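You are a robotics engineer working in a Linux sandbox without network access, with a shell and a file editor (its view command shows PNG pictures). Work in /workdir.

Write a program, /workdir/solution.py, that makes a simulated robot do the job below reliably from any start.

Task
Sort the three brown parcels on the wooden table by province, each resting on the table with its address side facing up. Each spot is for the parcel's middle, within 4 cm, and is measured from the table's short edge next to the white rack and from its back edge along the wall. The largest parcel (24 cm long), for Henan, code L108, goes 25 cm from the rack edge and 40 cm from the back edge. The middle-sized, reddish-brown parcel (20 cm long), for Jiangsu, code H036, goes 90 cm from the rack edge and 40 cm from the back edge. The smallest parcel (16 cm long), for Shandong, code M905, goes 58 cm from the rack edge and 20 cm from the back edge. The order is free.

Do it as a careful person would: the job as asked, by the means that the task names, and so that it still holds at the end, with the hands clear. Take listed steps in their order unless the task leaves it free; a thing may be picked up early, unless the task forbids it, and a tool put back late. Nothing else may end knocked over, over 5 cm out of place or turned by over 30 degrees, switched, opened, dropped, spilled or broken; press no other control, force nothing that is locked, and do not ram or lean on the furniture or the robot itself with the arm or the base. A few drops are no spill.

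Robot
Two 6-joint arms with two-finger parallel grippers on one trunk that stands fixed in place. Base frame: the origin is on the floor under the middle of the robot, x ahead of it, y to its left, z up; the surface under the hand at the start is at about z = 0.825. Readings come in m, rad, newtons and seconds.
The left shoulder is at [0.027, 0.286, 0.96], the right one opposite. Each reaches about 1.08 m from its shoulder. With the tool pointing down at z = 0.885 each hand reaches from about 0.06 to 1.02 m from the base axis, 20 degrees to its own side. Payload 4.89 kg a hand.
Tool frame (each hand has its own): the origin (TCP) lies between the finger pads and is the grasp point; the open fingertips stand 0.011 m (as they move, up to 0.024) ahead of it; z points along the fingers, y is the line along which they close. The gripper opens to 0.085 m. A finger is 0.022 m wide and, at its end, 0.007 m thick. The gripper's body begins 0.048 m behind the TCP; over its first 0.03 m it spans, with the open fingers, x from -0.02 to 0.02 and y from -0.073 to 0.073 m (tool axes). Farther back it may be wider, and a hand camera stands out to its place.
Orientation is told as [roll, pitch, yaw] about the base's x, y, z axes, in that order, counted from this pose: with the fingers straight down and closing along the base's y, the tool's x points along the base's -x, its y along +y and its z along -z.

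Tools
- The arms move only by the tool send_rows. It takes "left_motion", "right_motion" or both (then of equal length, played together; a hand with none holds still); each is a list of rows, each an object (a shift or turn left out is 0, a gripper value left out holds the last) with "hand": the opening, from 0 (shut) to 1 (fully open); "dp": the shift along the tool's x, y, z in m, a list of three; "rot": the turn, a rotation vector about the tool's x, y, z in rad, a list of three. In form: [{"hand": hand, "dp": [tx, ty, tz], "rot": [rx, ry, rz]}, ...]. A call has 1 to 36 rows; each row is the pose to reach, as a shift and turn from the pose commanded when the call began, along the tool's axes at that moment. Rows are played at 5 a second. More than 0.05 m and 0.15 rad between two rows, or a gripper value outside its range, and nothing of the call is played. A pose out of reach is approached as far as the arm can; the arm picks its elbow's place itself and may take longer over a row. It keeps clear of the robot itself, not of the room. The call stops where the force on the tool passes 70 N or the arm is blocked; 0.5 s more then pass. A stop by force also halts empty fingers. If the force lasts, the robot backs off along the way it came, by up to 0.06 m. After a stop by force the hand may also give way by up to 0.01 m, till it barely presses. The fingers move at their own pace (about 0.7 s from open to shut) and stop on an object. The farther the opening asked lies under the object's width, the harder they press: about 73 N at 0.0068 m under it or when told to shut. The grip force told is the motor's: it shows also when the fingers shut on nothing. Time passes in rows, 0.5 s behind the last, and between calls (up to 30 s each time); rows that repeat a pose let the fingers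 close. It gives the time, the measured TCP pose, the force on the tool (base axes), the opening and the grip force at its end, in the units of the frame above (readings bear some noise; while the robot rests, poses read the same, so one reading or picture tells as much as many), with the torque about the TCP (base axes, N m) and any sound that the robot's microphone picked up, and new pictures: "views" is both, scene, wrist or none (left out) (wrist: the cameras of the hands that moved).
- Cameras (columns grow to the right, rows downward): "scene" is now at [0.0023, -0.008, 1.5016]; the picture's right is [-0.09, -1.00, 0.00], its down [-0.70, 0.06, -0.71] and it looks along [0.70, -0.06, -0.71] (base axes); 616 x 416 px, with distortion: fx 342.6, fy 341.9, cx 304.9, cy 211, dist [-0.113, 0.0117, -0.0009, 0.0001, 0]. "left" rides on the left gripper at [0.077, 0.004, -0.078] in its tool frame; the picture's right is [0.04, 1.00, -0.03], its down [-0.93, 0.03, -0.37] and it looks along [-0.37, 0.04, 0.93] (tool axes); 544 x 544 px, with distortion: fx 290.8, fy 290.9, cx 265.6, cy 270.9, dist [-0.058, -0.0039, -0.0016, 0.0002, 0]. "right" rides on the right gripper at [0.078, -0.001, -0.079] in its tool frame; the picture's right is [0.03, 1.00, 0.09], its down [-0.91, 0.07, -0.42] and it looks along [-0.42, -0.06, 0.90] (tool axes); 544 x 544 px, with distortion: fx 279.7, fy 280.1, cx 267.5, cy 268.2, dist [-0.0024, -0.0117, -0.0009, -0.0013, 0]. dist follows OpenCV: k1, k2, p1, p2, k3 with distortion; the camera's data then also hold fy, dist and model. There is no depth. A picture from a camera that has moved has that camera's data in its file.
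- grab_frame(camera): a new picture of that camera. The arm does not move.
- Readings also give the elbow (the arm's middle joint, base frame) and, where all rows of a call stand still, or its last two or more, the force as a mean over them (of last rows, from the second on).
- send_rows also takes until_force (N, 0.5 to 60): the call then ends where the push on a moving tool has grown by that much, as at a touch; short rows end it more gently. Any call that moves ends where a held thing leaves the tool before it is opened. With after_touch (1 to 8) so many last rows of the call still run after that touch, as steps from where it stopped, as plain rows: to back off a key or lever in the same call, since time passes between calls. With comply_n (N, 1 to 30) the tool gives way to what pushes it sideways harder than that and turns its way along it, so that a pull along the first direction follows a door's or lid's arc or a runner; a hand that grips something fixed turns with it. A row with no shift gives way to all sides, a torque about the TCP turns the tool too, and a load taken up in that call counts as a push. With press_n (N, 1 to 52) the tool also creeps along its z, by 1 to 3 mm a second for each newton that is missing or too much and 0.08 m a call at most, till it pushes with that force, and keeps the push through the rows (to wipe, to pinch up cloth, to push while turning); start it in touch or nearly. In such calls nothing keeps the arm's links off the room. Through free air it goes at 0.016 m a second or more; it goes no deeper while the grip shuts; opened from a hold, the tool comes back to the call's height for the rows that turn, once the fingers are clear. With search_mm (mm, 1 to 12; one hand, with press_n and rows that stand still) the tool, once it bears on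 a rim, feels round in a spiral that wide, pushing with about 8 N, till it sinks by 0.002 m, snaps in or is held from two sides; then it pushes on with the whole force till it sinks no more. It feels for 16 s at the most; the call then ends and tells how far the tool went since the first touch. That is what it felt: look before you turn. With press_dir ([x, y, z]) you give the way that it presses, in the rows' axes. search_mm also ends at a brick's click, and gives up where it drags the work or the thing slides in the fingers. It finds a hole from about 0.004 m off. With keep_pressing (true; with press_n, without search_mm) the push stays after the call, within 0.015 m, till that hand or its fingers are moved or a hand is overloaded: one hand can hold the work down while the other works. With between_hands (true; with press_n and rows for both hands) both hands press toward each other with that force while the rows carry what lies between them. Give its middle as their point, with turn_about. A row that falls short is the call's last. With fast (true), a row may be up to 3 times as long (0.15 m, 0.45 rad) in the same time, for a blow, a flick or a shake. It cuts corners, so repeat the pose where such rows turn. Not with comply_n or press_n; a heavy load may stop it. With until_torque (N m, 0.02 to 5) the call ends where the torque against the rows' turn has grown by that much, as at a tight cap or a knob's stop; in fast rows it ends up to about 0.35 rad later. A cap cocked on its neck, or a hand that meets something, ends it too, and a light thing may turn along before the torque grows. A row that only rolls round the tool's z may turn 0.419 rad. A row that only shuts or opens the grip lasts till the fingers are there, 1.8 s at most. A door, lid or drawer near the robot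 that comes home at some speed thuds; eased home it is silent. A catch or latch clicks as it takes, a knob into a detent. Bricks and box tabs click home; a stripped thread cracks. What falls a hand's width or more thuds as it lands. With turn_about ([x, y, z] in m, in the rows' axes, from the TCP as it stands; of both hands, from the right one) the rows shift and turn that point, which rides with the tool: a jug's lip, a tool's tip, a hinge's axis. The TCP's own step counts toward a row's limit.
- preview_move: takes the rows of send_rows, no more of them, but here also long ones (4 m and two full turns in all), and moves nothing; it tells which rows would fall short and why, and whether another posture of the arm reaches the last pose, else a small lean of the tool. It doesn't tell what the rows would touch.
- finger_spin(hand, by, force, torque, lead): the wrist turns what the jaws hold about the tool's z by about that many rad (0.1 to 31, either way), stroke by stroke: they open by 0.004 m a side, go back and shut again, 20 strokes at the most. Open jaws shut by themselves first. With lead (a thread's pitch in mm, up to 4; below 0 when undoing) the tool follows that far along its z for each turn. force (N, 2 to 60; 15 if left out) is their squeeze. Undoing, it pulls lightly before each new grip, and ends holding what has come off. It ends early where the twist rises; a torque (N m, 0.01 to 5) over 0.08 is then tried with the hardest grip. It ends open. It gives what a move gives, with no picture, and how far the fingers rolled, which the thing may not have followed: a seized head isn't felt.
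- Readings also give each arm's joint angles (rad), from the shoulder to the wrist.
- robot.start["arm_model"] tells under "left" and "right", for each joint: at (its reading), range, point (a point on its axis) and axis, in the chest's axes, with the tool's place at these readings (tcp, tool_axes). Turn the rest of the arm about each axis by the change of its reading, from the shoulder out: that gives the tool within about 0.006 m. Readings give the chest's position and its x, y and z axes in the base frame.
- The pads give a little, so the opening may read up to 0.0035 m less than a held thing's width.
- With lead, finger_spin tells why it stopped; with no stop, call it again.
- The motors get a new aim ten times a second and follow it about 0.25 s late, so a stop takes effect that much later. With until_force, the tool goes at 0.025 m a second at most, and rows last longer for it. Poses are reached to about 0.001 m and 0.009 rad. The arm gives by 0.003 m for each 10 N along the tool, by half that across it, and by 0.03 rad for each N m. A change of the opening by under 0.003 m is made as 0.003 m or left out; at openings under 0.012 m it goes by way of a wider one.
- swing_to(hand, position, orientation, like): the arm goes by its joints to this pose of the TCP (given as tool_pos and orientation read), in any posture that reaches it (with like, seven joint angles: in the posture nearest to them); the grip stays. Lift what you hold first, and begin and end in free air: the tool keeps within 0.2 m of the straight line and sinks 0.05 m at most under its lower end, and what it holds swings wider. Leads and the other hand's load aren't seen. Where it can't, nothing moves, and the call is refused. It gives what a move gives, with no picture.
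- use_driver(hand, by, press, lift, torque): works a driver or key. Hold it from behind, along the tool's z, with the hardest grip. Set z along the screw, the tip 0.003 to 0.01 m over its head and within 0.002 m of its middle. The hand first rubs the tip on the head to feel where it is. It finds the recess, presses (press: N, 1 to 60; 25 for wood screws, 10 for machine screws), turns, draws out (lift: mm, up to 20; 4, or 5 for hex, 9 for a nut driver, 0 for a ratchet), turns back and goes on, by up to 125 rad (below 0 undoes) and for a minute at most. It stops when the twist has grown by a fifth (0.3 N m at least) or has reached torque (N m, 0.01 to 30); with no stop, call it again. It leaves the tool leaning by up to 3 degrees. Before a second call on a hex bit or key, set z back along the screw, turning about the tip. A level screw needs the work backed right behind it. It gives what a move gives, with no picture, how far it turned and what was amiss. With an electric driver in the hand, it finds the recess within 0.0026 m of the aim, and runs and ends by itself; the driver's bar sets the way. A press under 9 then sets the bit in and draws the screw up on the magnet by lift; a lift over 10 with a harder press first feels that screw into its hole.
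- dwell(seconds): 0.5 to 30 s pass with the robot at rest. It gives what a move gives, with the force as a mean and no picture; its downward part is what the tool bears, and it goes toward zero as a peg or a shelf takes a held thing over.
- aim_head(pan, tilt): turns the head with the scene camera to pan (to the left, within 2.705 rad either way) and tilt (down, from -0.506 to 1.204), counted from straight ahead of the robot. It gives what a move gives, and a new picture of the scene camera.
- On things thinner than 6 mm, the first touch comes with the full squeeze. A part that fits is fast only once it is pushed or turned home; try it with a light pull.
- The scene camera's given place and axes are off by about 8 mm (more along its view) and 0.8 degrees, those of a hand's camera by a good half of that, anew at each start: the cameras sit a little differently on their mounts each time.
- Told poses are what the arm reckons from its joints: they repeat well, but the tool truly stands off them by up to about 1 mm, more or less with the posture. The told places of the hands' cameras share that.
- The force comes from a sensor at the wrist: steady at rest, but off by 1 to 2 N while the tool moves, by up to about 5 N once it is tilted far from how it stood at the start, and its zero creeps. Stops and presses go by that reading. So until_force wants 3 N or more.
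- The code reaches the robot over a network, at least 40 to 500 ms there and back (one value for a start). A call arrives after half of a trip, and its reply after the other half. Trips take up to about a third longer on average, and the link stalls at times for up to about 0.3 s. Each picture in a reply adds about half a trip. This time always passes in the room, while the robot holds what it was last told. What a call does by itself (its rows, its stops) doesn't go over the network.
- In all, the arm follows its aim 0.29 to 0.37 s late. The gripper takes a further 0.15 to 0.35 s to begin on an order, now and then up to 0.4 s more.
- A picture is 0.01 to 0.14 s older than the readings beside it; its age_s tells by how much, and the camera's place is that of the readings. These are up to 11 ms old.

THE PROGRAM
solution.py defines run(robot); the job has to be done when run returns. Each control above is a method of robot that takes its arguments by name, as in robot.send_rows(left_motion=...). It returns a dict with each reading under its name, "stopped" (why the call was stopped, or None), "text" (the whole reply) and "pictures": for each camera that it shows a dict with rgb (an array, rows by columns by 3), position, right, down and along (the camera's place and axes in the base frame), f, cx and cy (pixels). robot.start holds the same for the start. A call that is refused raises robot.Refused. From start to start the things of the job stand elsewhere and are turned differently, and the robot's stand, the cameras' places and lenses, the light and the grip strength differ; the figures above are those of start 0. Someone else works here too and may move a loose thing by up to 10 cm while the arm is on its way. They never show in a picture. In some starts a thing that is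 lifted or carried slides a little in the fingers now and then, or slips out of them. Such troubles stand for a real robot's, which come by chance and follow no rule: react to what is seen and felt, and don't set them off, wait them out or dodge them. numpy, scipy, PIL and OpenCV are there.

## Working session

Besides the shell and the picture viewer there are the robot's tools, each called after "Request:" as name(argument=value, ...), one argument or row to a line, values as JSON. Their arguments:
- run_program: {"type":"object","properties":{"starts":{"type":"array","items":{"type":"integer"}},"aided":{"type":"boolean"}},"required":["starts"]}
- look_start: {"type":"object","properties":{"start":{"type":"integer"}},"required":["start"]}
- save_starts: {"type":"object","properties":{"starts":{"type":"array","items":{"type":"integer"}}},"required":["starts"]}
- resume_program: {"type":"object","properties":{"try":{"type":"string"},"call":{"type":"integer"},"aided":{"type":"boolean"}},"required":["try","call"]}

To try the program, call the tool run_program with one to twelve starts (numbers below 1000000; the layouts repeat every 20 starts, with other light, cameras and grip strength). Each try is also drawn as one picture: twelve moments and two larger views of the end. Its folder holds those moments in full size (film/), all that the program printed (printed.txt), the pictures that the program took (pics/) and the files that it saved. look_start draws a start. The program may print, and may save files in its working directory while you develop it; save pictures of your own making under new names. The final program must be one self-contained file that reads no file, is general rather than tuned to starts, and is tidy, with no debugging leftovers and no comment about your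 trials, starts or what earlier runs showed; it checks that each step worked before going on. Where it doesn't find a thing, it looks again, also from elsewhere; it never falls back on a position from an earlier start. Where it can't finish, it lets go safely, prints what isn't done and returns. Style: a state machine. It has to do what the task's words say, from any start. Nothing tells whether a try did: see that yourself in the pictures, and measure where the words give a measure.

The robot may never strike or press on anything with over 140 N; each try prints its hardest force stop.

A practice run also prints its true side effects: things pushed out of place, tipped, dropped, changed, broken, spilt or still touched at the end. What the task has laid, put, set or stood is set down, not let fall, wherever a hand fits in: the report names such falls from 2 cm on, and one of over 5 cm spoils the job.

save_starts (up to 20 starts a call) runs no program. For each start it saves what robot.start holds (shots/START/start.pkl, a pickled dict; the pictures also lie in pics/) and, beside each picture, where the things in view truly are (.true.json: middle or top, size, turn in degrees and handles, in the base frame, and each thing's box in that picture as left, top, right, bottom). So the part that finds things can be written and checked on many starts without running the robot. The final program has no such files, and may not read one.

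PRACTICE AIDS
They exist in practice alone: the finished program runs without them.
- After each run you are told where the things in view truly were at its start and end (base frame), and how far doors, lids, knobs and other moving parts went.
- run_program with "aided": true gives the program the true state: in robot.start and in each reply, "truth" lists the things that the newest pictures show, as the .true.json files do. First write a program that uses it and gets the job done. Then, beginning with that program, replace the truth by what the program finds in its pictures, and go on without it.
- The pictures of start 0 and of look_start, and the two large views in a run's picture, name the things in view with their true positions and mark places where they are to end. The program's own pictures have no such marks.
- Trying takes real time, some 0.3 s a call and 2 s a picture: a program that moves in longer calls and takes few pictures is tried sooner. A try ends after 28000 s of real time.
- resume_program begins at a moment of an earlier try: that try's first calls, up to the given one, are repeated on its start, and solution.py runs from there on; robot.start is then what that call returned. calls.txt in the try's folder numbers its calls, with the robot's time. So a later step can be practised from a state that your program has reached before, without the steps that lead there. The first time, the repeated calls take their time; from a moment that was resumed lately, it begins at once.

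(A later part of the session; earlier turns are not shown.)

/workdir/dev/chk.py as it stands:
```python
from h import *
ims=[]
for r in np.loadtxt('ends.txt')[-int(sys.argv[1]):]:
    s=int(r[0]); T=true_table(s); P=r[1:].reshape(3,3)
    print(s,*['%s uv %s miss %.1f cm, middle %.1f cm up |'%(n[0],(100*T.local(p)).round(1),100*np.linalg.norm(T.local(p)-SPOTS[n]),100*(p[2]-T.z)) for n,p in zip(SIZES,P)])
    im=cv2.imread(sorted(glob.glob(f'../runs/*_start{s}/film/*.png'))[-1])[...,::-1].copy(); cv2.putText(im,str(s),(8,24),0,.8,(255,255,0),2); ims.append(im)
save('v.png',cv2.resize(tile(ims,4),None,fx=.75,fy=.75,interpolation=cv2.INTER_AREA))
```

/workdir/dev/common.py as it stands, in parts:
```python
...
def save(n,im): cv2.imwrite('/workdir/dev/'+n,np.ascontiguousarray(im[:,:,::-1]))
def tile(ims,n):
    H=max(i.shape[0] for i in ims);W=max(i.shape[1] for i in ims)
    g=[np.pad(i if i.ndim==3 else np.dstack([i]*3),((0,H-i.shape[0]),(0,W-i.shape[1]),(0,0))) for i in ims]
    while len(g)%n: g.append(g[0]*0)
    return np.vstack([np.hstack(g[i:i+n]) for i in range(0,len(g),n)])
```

View /workdir/dev/v.png

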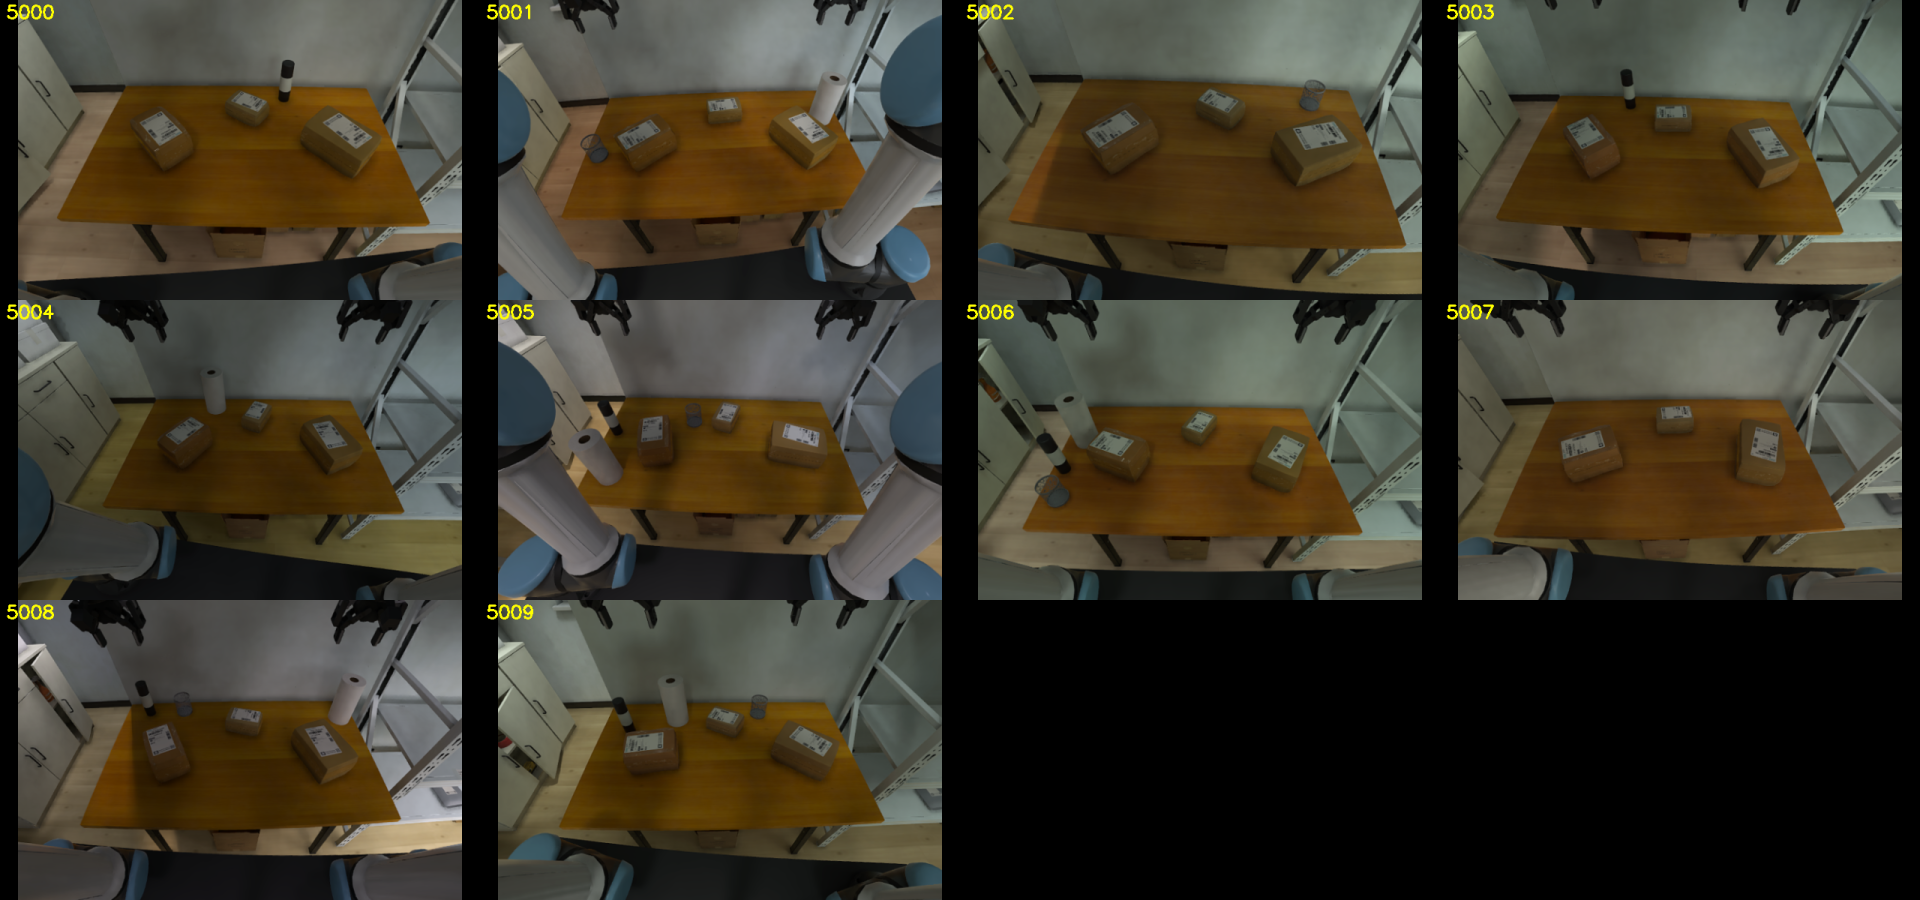

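Request:
run_program(
  starts=[5010,5011,5012,5013,5014,5015,5016,5017,5018,5019],
  aided=false,
)

```text
start 5010: the program ran to its end; ended at 344 s after 120 calls; force stops 0; side effects: none; picture: runs/034_start5010/film.png
truly, at the start (base frame, m): parcel middle [0.701, -0.28, 0.809], turned 20.0 degrees; wooden table top [0.635, -0.094, 0.753], turned -95.0 degrees; parcel middle [0.759, 0.265, 0.813], turned -123.0 degrees; parcel middle [0.367, 0.113, 0.791], turned 54.0 degrees; roll of bin bags middle [0.751, -0.597, 0.848], turned 156.0 degrees
truly, at the end (base frame, m): parcel middle [0.553, -0.435, 0.809], turned 50.0 degrees; wooden table top [0.635, -0.094, 0.753], turned -95.0 degrees; parcel middle [0.606, 0.21, 0.813], turned -136.0 degrees; parcel middle [0.781, -0.124, 0.791], turned 58.0 degrees
APPROACH: Henan L108 is not where it was expected
Henan L108: address up, 0.4 cm from its spot
Jiangsu H036: address up, 0.6 cm from its spot
Shandong M905: address up, 0.4 cm from its spot

start 5011: the program ran to its end; ended at 410 s after 152 calls; force stops 0; side effects: none; picture: runs/034_start5011/film.png
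truly, at the start (base frame, m): parcel middle [0.846, -0.248, 0.812], turned -26.0 degrees; wooden table top [0.607, 0.035, 0.756], turned -85.0 degrees; parcel middle [0.822, 0.356, 0.816], turned 20.0 degrees; parcel middle [0.79, 0.103, 0.793], turned 105.0 degrees; pen pot middle [0.405, -0.515, 0.805], turned 141.0 degrees; roll of bin bags middle [0.648, 0.558, 0.851], turned 69.0 degrees
truly, at the end (base frame, m): parcel middle [0.587, -0.316, 0.812], turned -27.0 degrees; wooden table top [0.607, 0.035, 0.756], turned -85.0 degrees; parcel middle [0.531, 0.33, 0.816], turned 12.0 degrees; parcel middle [0.758, 0.027, 0.793], turned 97.0 degrees
LOWER: the right hand fell 5.0 cm short (stopped in row 9 (right hand): the force on the tool changed by as much as was asked; the commanded pose now lies on the row's line, as far along as the tool got)
Henan L108: address up, 0.3 cm from its spot
Jiangsu H036: address up, 0.5 cm from its spot
Shandong M905: address up, 0.5 cm from its spot

start 5012: the program ran to its end; ended at 354 s after 129 calls; force stops 0; side effects: none; picture: runs/034_start5012/film.png
truly, at the start (base frame, m): parcel middle [0.582, -0.266, 0.816], turned -135.0 degrees; wooden table top [0.651, -0.058, 0.76], turned -93.0 degrees; parcel middle [0.87, 0.075, 0.82], turned 13.0 degrees; parcel middle [0.394, 0.024, 0.797], turned 144.0 degrees; kitchen roll middle [0.889, -0.361, 0.875], turned -40.0 degrees; roll of bin bags middle [0.421, -0.551, 0.855], turned -41.0 degrees; pen pot middle [0.788, -0.578, 0.809], turned 58.0 degrees
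truly, at the end (base frame, m): parcel middle [0.577, -0.396, 0.816], turned -134.0 degrees; wooden table top [0.651, -0.058, 0.76], turned -93.0 degrees; parcel middle [0.617, 0.251, 0.82], turned 12.0 degrees; parcel middle [0.79, -0.068, 0.797], turned -176.0 degrees
Henan L108: address up, 0.3 cm from its spot
Jiangsu H036: address up, 0.2 cm from its spot
Shandong M905: address up, 1.5 cm from its spot

start 5013: the program ran to its end; ended at 473 s after 151 calls; force stops 0; side effects: none; picture: runs/034_start5013/film.png
truly, at the start (base frame, m): parcel middle [0.85, -0.384, 0.819], turned 100.0 degrees; wooden table top [0.682, 0.0, 0.762], turned -94.0 degrees; parcel middle [0.963, 0.205, 0.823], turned -5.0 degrees; parcel middle [0.741, -0.053, 0.8], turned -48.0 degrees
truly, at the end (base frame, m): parcel middle [0.619, -0.329, 0.819], turned 104.0 degrees; wooden table top [0.682, 0.0, 0.762], turned -94.0 degrees; parcel middle [0.649, 0.303, 0.823], turned -12.0 degrees; parcel middle [0.832, -0.028, 0.8], turned -44.0 degrees
truly, parts that move: wide carton left flap turns from 0 (shut) to 170 (open) degrees: 97 at the start, 97 to 97 on the way, 97 at the end
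PLAN: no free way for Henan L108, Jiangsu H036
Henan L108: address up, 1.6 cm from its spot
Jiangsu H036: address up, 1.2 cm from its spot
Shandong M905: address up, 0.7 cm from its spot

start 5014: the program ran to its end; ended at 313 s after 121 calls; force stops 0; side effects: none; picture: runs/034_start5014/film.png
truly, at the start (base frame, m): parcel middle [0.665, -0.255, 0.819], turned -168.0 degrees; wooden table top [0.658, 0.001, 0.763], turned -89.0 degrees; parcel middle [0.768, 0.375, 0.823], turned 60.0 degrees; parcel middle [0.379, 0.109, 0.8], turned -13.0 degrees; roll of bin bags middle [0.881, 0.524, 0.858], turned 102.0 degrees; pen pot middle [0.888, -0.245, 0.812], turned -8.0 degrees
truly, at the end (base frame, m): parcel middle [0.613, -0.345, 0.819], turned -169.0 degrees; wooden table top [0.658, 0.001, 0.763], turned -89.0 degrees; parcel middle [0.607, 0.311, 0.823], turned 43.0 degrees; parcel middle [0.812, -0.01, 0.8], turned -16.0 degrees
Henan L108: address up, 0.4 cm from its spot
Jiangsu H036: address up, 0.3 cm from its spot
Shandong M905: address up, 0.2 cm from its spot

start 5015: the program ran to its end; ended at 415 s after 149 calls; force stops 0; side effects: none; picture: runs/034_start5015/film.png
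truly, at the start (base frame, m): parcel middle [0.696, -0.328, 0.803], turned -103.0 degrees; wooden table top [0.626, -0.111, 0.746], turned -96.0 degrees; parcel middle [0.816, -0.032, 0.807], turned 86.0 degrees; parcel middle [0.447, -0.141, 0.784], turned 47.0 degrees; roll of bin bags middle [0.622, 0.36, 0.841], turned -13.0 degrees; kitchen roll middle [0.833, -0.619, 0.861], turned -129.0 degrees
truly, at the end (base frame, m): parcel middle [0.539, -0.455, 0.803], turned -108.0 degrees; wooden table top [0.626, -0.111, 0.746], turned -96.0 degrees; parcel middle [0.61, 0.196, 0.807], turned 58.0 degrees; parcel middle [0.766, -0.141, 0.784], turned 89.0 degrees
APPROACH: Henan L108 is not where it was expected
Henan L108: address up, 0.2 cm from its spot
Jiangsu H036: address up, 0.4 cm from its spot
Shandong M905: address up, 1.0 cm from its spot

start 5016: the program ran to its end; ended at 185 s after 73 calls; force stops 0; side effects: none; picture: runs/034_start5016/film.png
truly, at the start (base frame, m): parcel middle [0.724, -0.384, 0.809], turned -79.0 degrees; wooden table top [0.686, -0.053, 0.753], turned -90.0 degrees; parcel middle [0.865, 0.38, 0.813], turned -39.0 degrees; parcel middle [0.595, -0.01, 0.791], turned 157.0 degrees
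truly, at the end (base frame, m): parcel middle [0.626, -0.407, 0.809], turned -73.0 degrees; wooden table top [0.686, -0.053, 0.753], turned -90.0 degrees; parcel middle [0.635, 0.24, 0.813], turned -76.0 degrees; parcel middle [0.833, -0.08, 0.791], turned 169.0 degrees
Henan L108: address up, 1.1 cm from its spot
Jiangsu H036: address up, 0.2 cm from its spot
Shandong M905: address up, 0.4 cm from its spot

start 5017: the program ran to its end; ended at 362 s after 140 calls; force stops 0; side effects: none; picture: runs/034_start5017/film.png
truly, at the start (base frame, m): parcel middle [0.853, -0.404, 0.809], turned 69.0 degrees; wooden table top [0.668, 0.041, 0.753], turned -86.0 degrees; parcel middle [0.798, 0.191, 0.813], turned 16.0 degrees; parcel middle [0.601, -0.088, 0.79], turned 70.0 degrees
truly, at the end (base frame, m): parcel middle [0.64, -0.313, 0.809], turned 92.0 degrees; wooden table top [0.668, 0.041, 0.753], turned -86.0 degrees; parcel middle [0.601, 0.327, 0.813], turned 61.0 degrees; parcel middle [0.83, 0.023, 0.79], turned 27.0 degrees
APPROACH: Henan L108 is not where it was expected
Henan L108: address up, 0.4 cm from its spot
Jiangsu H036: address up, 1.4 cm from its spot
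Shandong M905: address up, 1.3 cm from its spot

start 5018: the program ran to its end; ended at 312 s after 117 calls; force stops 0; side effects: none; picture: runs/034_start5018/film.png
truly, at the start (base frame, m): parcel middle [0.701, -0.417, 0.801], turned -151.0 degrees; wooden table top [0.677, -0.055, 0.745], turned -96.0 degrees; parcel middle [0.693, 0.134, 0.805], turned -67.0 degrees; parcel middle [0.612, -0.164, 0.782], turned -92.0 degrees
truly, at the end (base frame, m): parcel middle [0.588, -0.408, 0.801], turned -162.0 degrees; wooden table top [0.677, -0.055, 0.745], turned -96.0 degrees; parcel middle [0.665, 0.239, 0.805], turned -82.0 degrees; parcel middle [0.811, -0.095, 0.782], turned -49.0 degrees
PUSH: Shandong M905 is not where it was expected
Henan L108: address up, 0.8 cm from its spot
Jiangsu H036: address up, 0.4 cm from its spot
Shandong M905: address up, 1.5 cm from its spot

start 5019: the program ran to its end; ended at 380 s after 167 calls; force stops 0; side effects: none; picture: runs/034_start5019/film.png
truly, at the start (base frame, m): parcel middle [0.668, -0.126, 0.807], turned -173.0 degrees; wooden table top [0.6, -0.017, 0.75], turned -91.0 degrees; parcel middle [0.439, 0.352, 0.811], turned -96.0 degrees; parcel middle [0.345, 0.178, 0.788], turned -77.0 degrees
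truly, at the end (base frame, m): parcel middle [0.545, -0.364, 0.807], turned -161.0 degrees; wooden table top [0.6, -0.017, 0.75], turned -91.0 degrees; parcel middle [0.551, 0.293, 0.811], turned -69.0 degrees; parcel middle [0.74, -0.037, 0.788], turned -148.0 degrees
LOWER: the left hand fell 4.2 cm short (None)
LOWER: the left hand fell 2.7 cm short (None)
Henan L108: address up, 0.3 cm from its spot
Jiangsu H036: address up, 0.8 cm from its spot
Shandong M905: address up, 1.2 cm from its spot
```

```bash
cd /workdir/dev && cat >> ends.txt <<'E'
5010 0.553 -0.435 0.809 0.606 0.21 0.813 0.781 -0.124 0.791
5011 0.587 -0.316 0.812 0.531 0.33 0.816 0.758 0.027 0.793
5012 0.577 -0.396 0.816 0.617 0.251 0.82 0.79 -0.068 0.797
5013 0.619 -0.329 0.819 0.649 0.303 0.823 0.832 -0.028 0.8
5014 0.613 -0.345 0.819 0.607 0.311 0.823 0.812 -0.01 0.8
5015 0.539 -0.455 0.803 0.61 0.196 0.807 0.766 -0.141 0.784
5016 0.626 -0.407 0.809 0.635 0.24 0.813 0.833 -0.08 0.791
5017 0.64 -0.313 0.809 0.601 0.327 0.813 0.83 0.023 0.79
5018 0.588 -0.408 0.801 0.665 0.239 0.805 0.811 -0.095 0.782
5019 0.545 -0.364 0.807 0.551 0.293 0.811 0.74 -0.037 0.788
E
python3 chk.py 10; md5sum ../solution.py ../runs/034_start5019/solution.py; cp ../solution.py final_ok.py; for s in 033_start5001 033_start5005 034_start5011 034_start5019; do echo $s; awk '{ if($4=="grab_frame"){g++; if(g%3==1) printf " [look%d %ds]", (g+2)/3, $2} else printf " %d", $1 }' ../runs/$s/calls.txt; echo; done; ls ../runs/034_start5011/pics | head -14
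```

```text
5010 H uv [25.4 40.4] miss 0.6 cm, middle 5.6 cm up | J uv [90.1 40.7] miss 0.8 cm, middle 6.0 cm up | S uv [58.4 20.4] miss 0.6 cm, middle 3.8 cm up |
5011 H uv [25.3 40.3] miss 0.4 cm, middle 5.6 cm up | J uv [90.2 40.2] miss 0.3 cm, middle 6.0 cm up | S uv [58.  20.2] miss 0.2 cm, middle 3.7 cm up |
5012 H uv [26.  40.8] miss 1.3 cm, middle 5.6 cm up | J uv [90.8 40.2] miss 0.8 cm, middle 6.0 cm up | S uv [59.8 21.3] miss 2.2 cm, middle 3.7 cm up |
5013 H uv [26.7 39.2] miss 1.9 cm, middle 5.7 cm up | J uv [90.  40.6] miss 0.6 cm, middle 6.1 cm up | S uv [58.3 20. ] miss 0.3 cm, middle 3.8 cm up |
5014 H uv [25.6 40.3] miss 0.7 cm, middle 5.6 cm up | J uv [91.2 39.8] miss 1.2 cm, middle 6.0 cm up | S uv [58.7 19.8] miss 0.8 cm, middle 3.7 cm up |
5015 H uv [25.  40.3] miss 0.3 cm, middle 5.7 cm up | J uv [90.5 40. ] miss 0.5 cm, middle 6.1 cm up | S uv [58.6 21. ] miss 1.1 cm, middle 3.8 cm up |
5016 H uv [24.7 41.2] miss 1.2 cm, middle 5.6 cm up | J uv [89.4 40.3] miss 0.7 cm, middle 6.0 cm up | S uv [57.4 20.5] miss 0.8 cm, middle 3.8 cm up |
5017 H uv [25.  40.5] miss 0.5 cm, middle 5.6 cm up | J uv [89.1 39.9] miss 0.9 cm, middle 6.0 cm up | S uv [57.2 19.2] miss 1.2 cm, middle 3.7 cm up |
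5018 H uv [24.1 40.4] miss 1.0 cm, middle 5.6 cm up | J uv [89.2 39.5] miss 1.0 cm, middle 6.0 cm up | S uv [57.5 21.5] miss 1.5 cm, middle 3.7 cm up |
5019 H uv [25.3 40.1] miss 0.3 cm, middle 5.7 cm up | J uv [91.  40.6] miss 1.2 cm, middle 6.1 cm up | S uv [58.3 21.2] miss 1.2 cm, middle 3.8 cm up |
632961f761f46e55125563ea4b47602c  ../solution.py
632961f761f46e55125563ea4b47602c  ../runs/034_start5019/solution.py
033_start5001
 [look1 0s] 4 5 6 7 8 [look2 29s] 12 13 14 15 16 [look3 58s] 20 21 [look4 80s] 25 [look5 84s] 29 30 31 32 33 34 35 [look6 122s] 39 40 [look7 146s] 44 [look8 151s] 48 49 50 51 [look9 169s] 55 56 [look10 198s] 60 [look11 203s] 64 65 [look12 215s] 69 70 71 72 [look13 230s] 76 77 [look14 246s] 81 [look15 250s] 85 86 [look16 262s] 90 91 92 93 [look17 276s] 97 98 [look18 290s] 102 103 104 105 [look19 306s] 109 110 [look20 321s] 114 [look21 326s] 118 119 120 121 [look22 339s] 125 126 [look23 355s] 130 [look24 361s] 134 [look25 370s] 138 [look26 378s] 142 143 144 [look27 396s] 148 149 [look28 410s] 153 [look29 417s] 157 158 159 [look30 432s]
033_start5005
 [look1 0s] 4 5 6 7 8 9 10 [look2 30s] 14 15 16 17 18 [look3 57s] 22 23 [look4 76s] 27 28 29 30 31 [look5 90s] 35 36 [look6 109s] 40 [look7 114s] 44 [look8 123s] 48 49 50 [look9 136s] 54 55 [look10 153s] 59 [look11 158s] 63 64 65 66 [look12 178s] 70 71 [look13 198s] 75 [look14 203s] 79 80 81 82 83 [look15 222s] 87 88 [look16 237s] 92 [look17 243s] 96 97 98 [look18 259s] 102 103 [look19 277s] 107 [look20 281s] 111 112 113 114 [look21 296s] 118 119 [look22 315s] 123 [look23 320s] 127 128 129 130 [look24 335s] 134 135 [look25 349s] 139 [look26 353s] 143 144 [look27 364s] 148 149 150 151 [look28 381s] 155 156 [look29 394s] 160 [look30 399s] 164 165 166 167 [look31 413s] 171 172 [look32 425s] 176 [look33 432s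] 180 181 [look34 443s] 185 186 187 188 [look35 461s] 192 193 [look36 474s] 197 [look37 480s] 201 202 203 [look38 495s]
034_start5011
 [look1 0s] 4 5 6 7 8 [look2 22s] 12 13 14 15 16 [look3 55s] 20 21 [look4 82s] 25 26 27 28 29 30 31 [look5 119s] 35 36 [look6 137s] 40 [look7 142s] 44 [look8 151s] 48 49 50 [look9 166s] 54 55 [look10 182s] 59 [look11 187s] 63 64 65 66 [look12 206s] 70 71 [look13 223s] 75 [look14 228s] 79 80 81 82 [look15 250s] 86 87 88 [look16 273s] 92 [look17 278s] 96 [look18 286s] 100 101 102 103 [look19 304s] 107 108 [look20 317s] 112 [look21 322s] 116 117 118 119 [look22 336s] 123 124 [look23 349s] 128 [look24 356s] 132 133 134 [look25 374s] 138 139 [look26 387s] 143 [look27 393s] 147 148 149 [look28 409s]
034_start5019
 [look1 0s] 4 5 6 7 [look2 19s] 11 12 13 14 15 [look3 48s] 19 20 [look4 65s] 24 [look5 69s] 28 [look6 77s] 32 33 34 35 [look7 92s] 39 40 [look8 109s] 44 [look9 114s] 48 49 50 51 [look10 133s] 55 56 [look11 148s] 60 61 62 63 64 [look12 160s] 68 69 [look13 176s] 73 [look14 182s] 77 78 79 [look15 201s] 83 84 [look16 216s] 88 [look17 222s] 92 [look18 230s] 96 [look19 238s] 100 101 102 [look20 255s] 106 107 [look21 267s] 111 [look22 272s] 115 116 117 118 [look23 287s] 122 123 [look24 298s] 127 128 129 130 131 132 [look25 314s] 136 137 [look26 325s] 141 [look27 329s] 145 146 147 148 [look28 344s] 152 153 [look29 357s] 157 [look30 361s] 161 162 163 164 [look31 379s]
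000_left.json
000_left.png
000_right.json
000_right.png
000_scene.json
000_scene.png
001_scene.json
001_scene.png
002_left.json
002_left.png
003_right.json
003_right.png
010_scene.json
010_scene.png
```

View /workdir/dev/v.png

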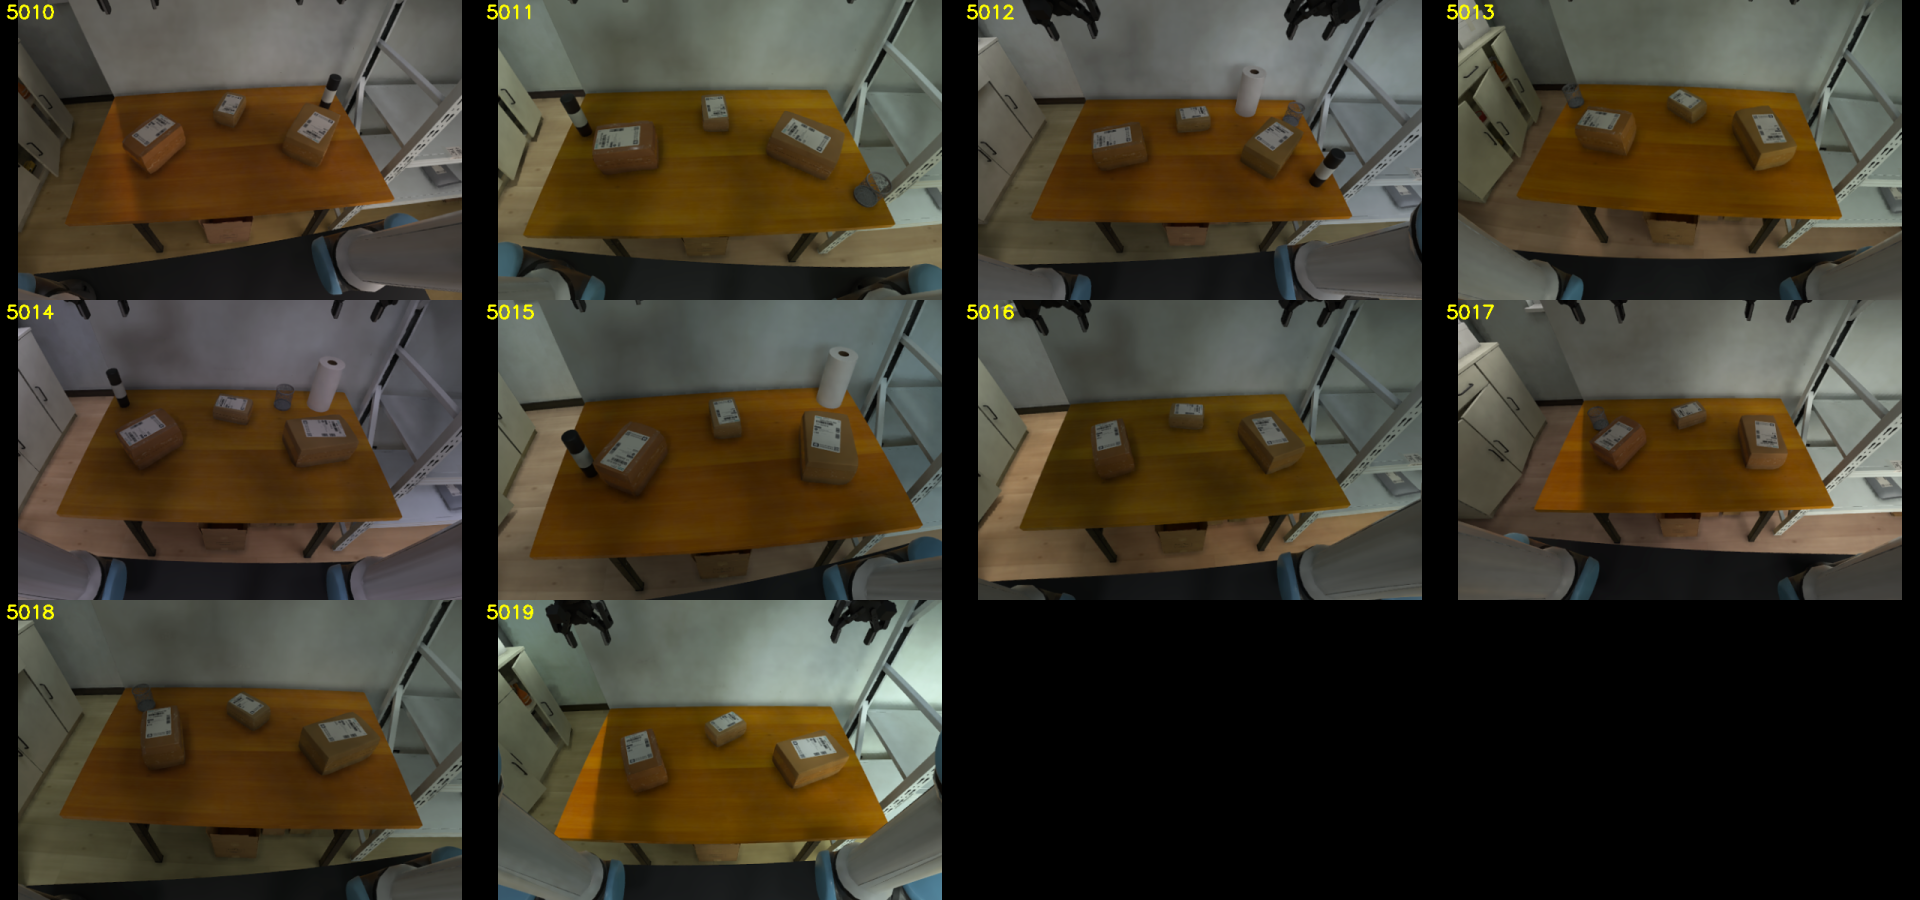

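```bash
cd /workdir/dev && python3 - <<'E'
from h import *
ims=[]
for f,ks in(('033_start5001',(17,18,19)),('033_start5005',(3,4,5)),('034_start5011',(3,4,5))):
    F=sorted(glob.glob(f'../runs/{f}/pics/*_scene.png'))
    for k in ks:
        im=cv2.imread(F[k])[...,::-1].copy(); cv2.putText(im,f[-4:]+' look %d'%k,(8,24),0,.7,(255,255,0),2); ims.append(im)
save('v.png',tile(ims,3))
E
```

```text
(no output)
```

View /workdir/dev/v.png

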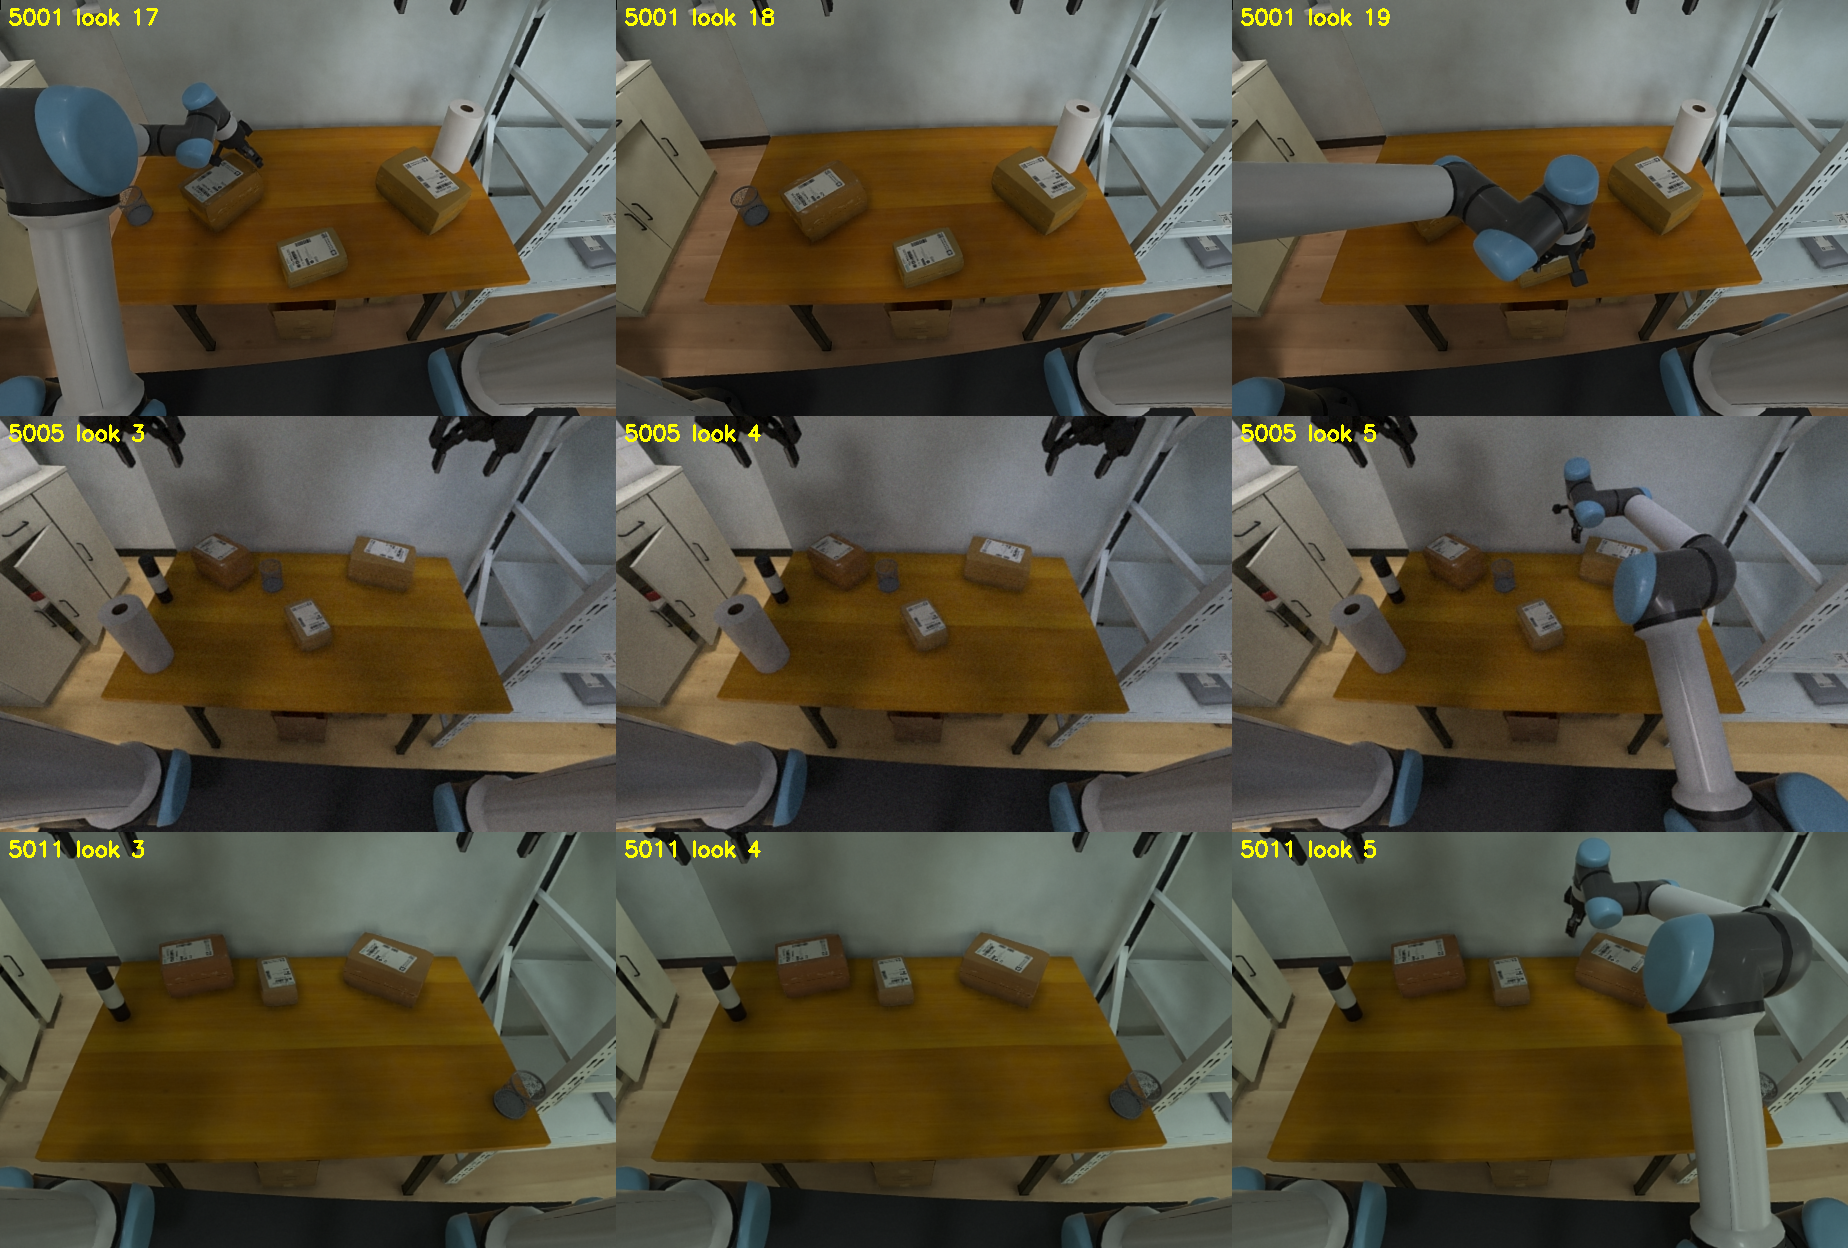

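```bash
cd /workdir/dev && python3 - <<'E'
from h import *
ims=[]
for f,ks in(('033_start5001',(18,20)),('033_start5005',(4,6)),('034_start5011',(4,6))):
    F=sorted(glob.glob(f'../runs/{f}/pics/*_scene.png'))
    for k,w in zip(ks,('before','after')):
        im=cv2.imread(F[k])[...,::-1].copy(); cv2.putText(im,f[-4:]+' '+w,(8,24),0,.7,(255,255,0),2); ims.append(im)
save('v.png',tile(ims,2))
E
md5sum ../solution.py ../runs/033_start5000/solution.py ../runs/034_start5019/solution.py; grep -n "#" ../solution.py | grep -i "trial\|tried\|debug\|run \|start " ; echo checked
```

```text
632961f761f46e55125563ea4b47602c  ../solution.py
632961f761f46e55125563ea4b47602c  ../runs/033_start5000/solution.py
632961f761f46e55125563ea4b47602c  ../runs/034_start5019/solution.py
checked
```

View /workdir/dev/v.png

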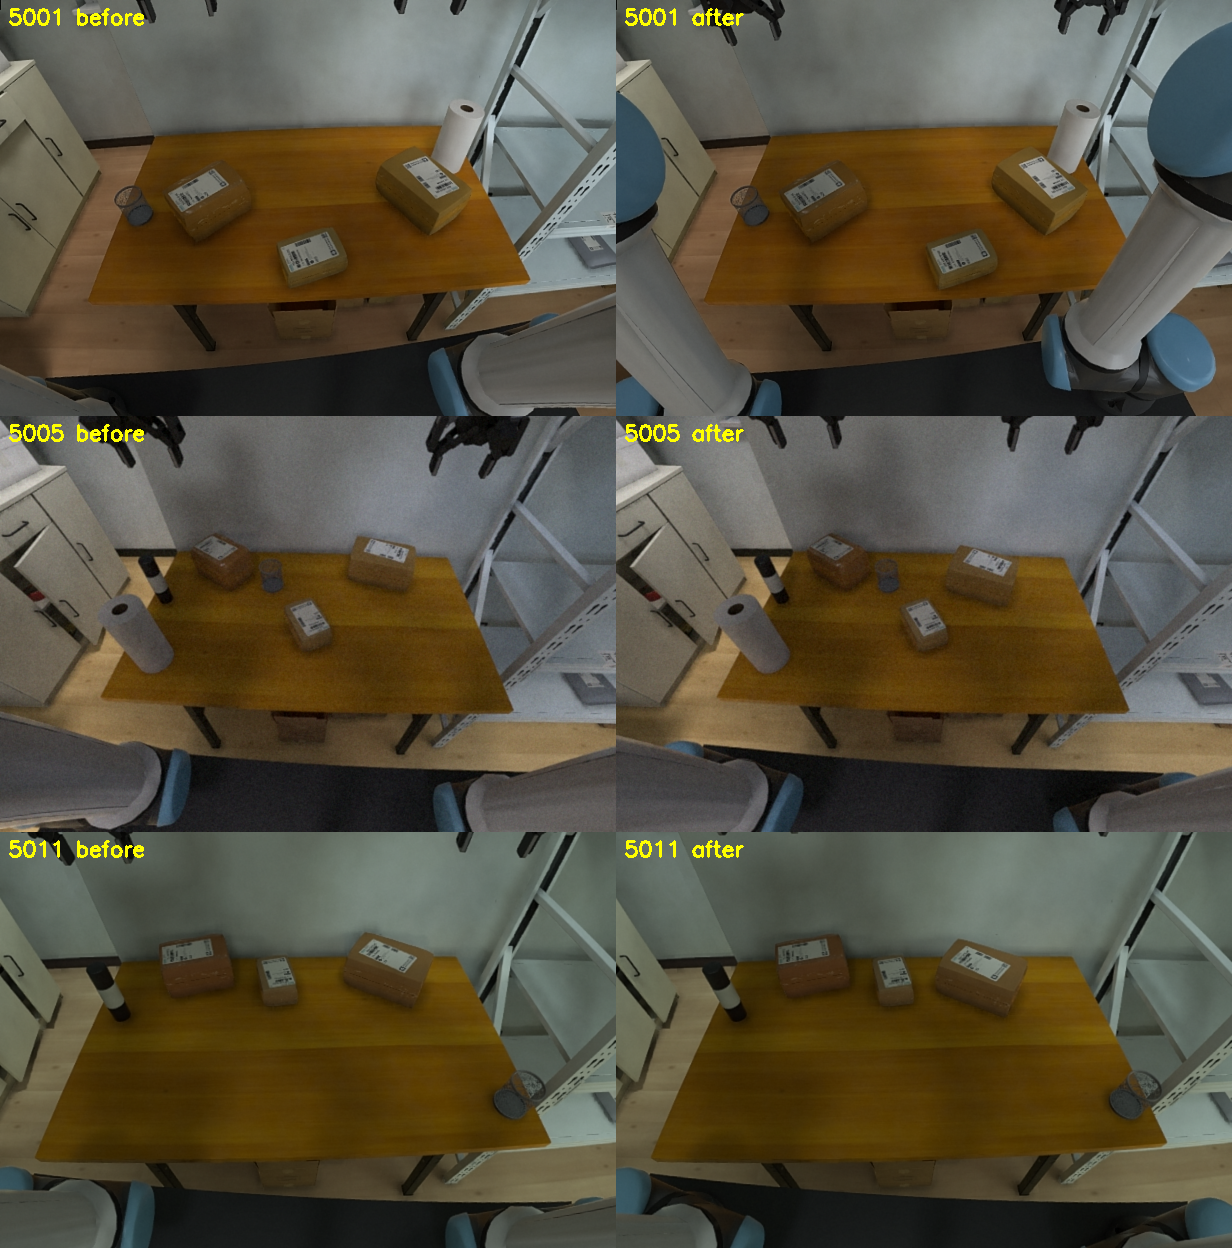

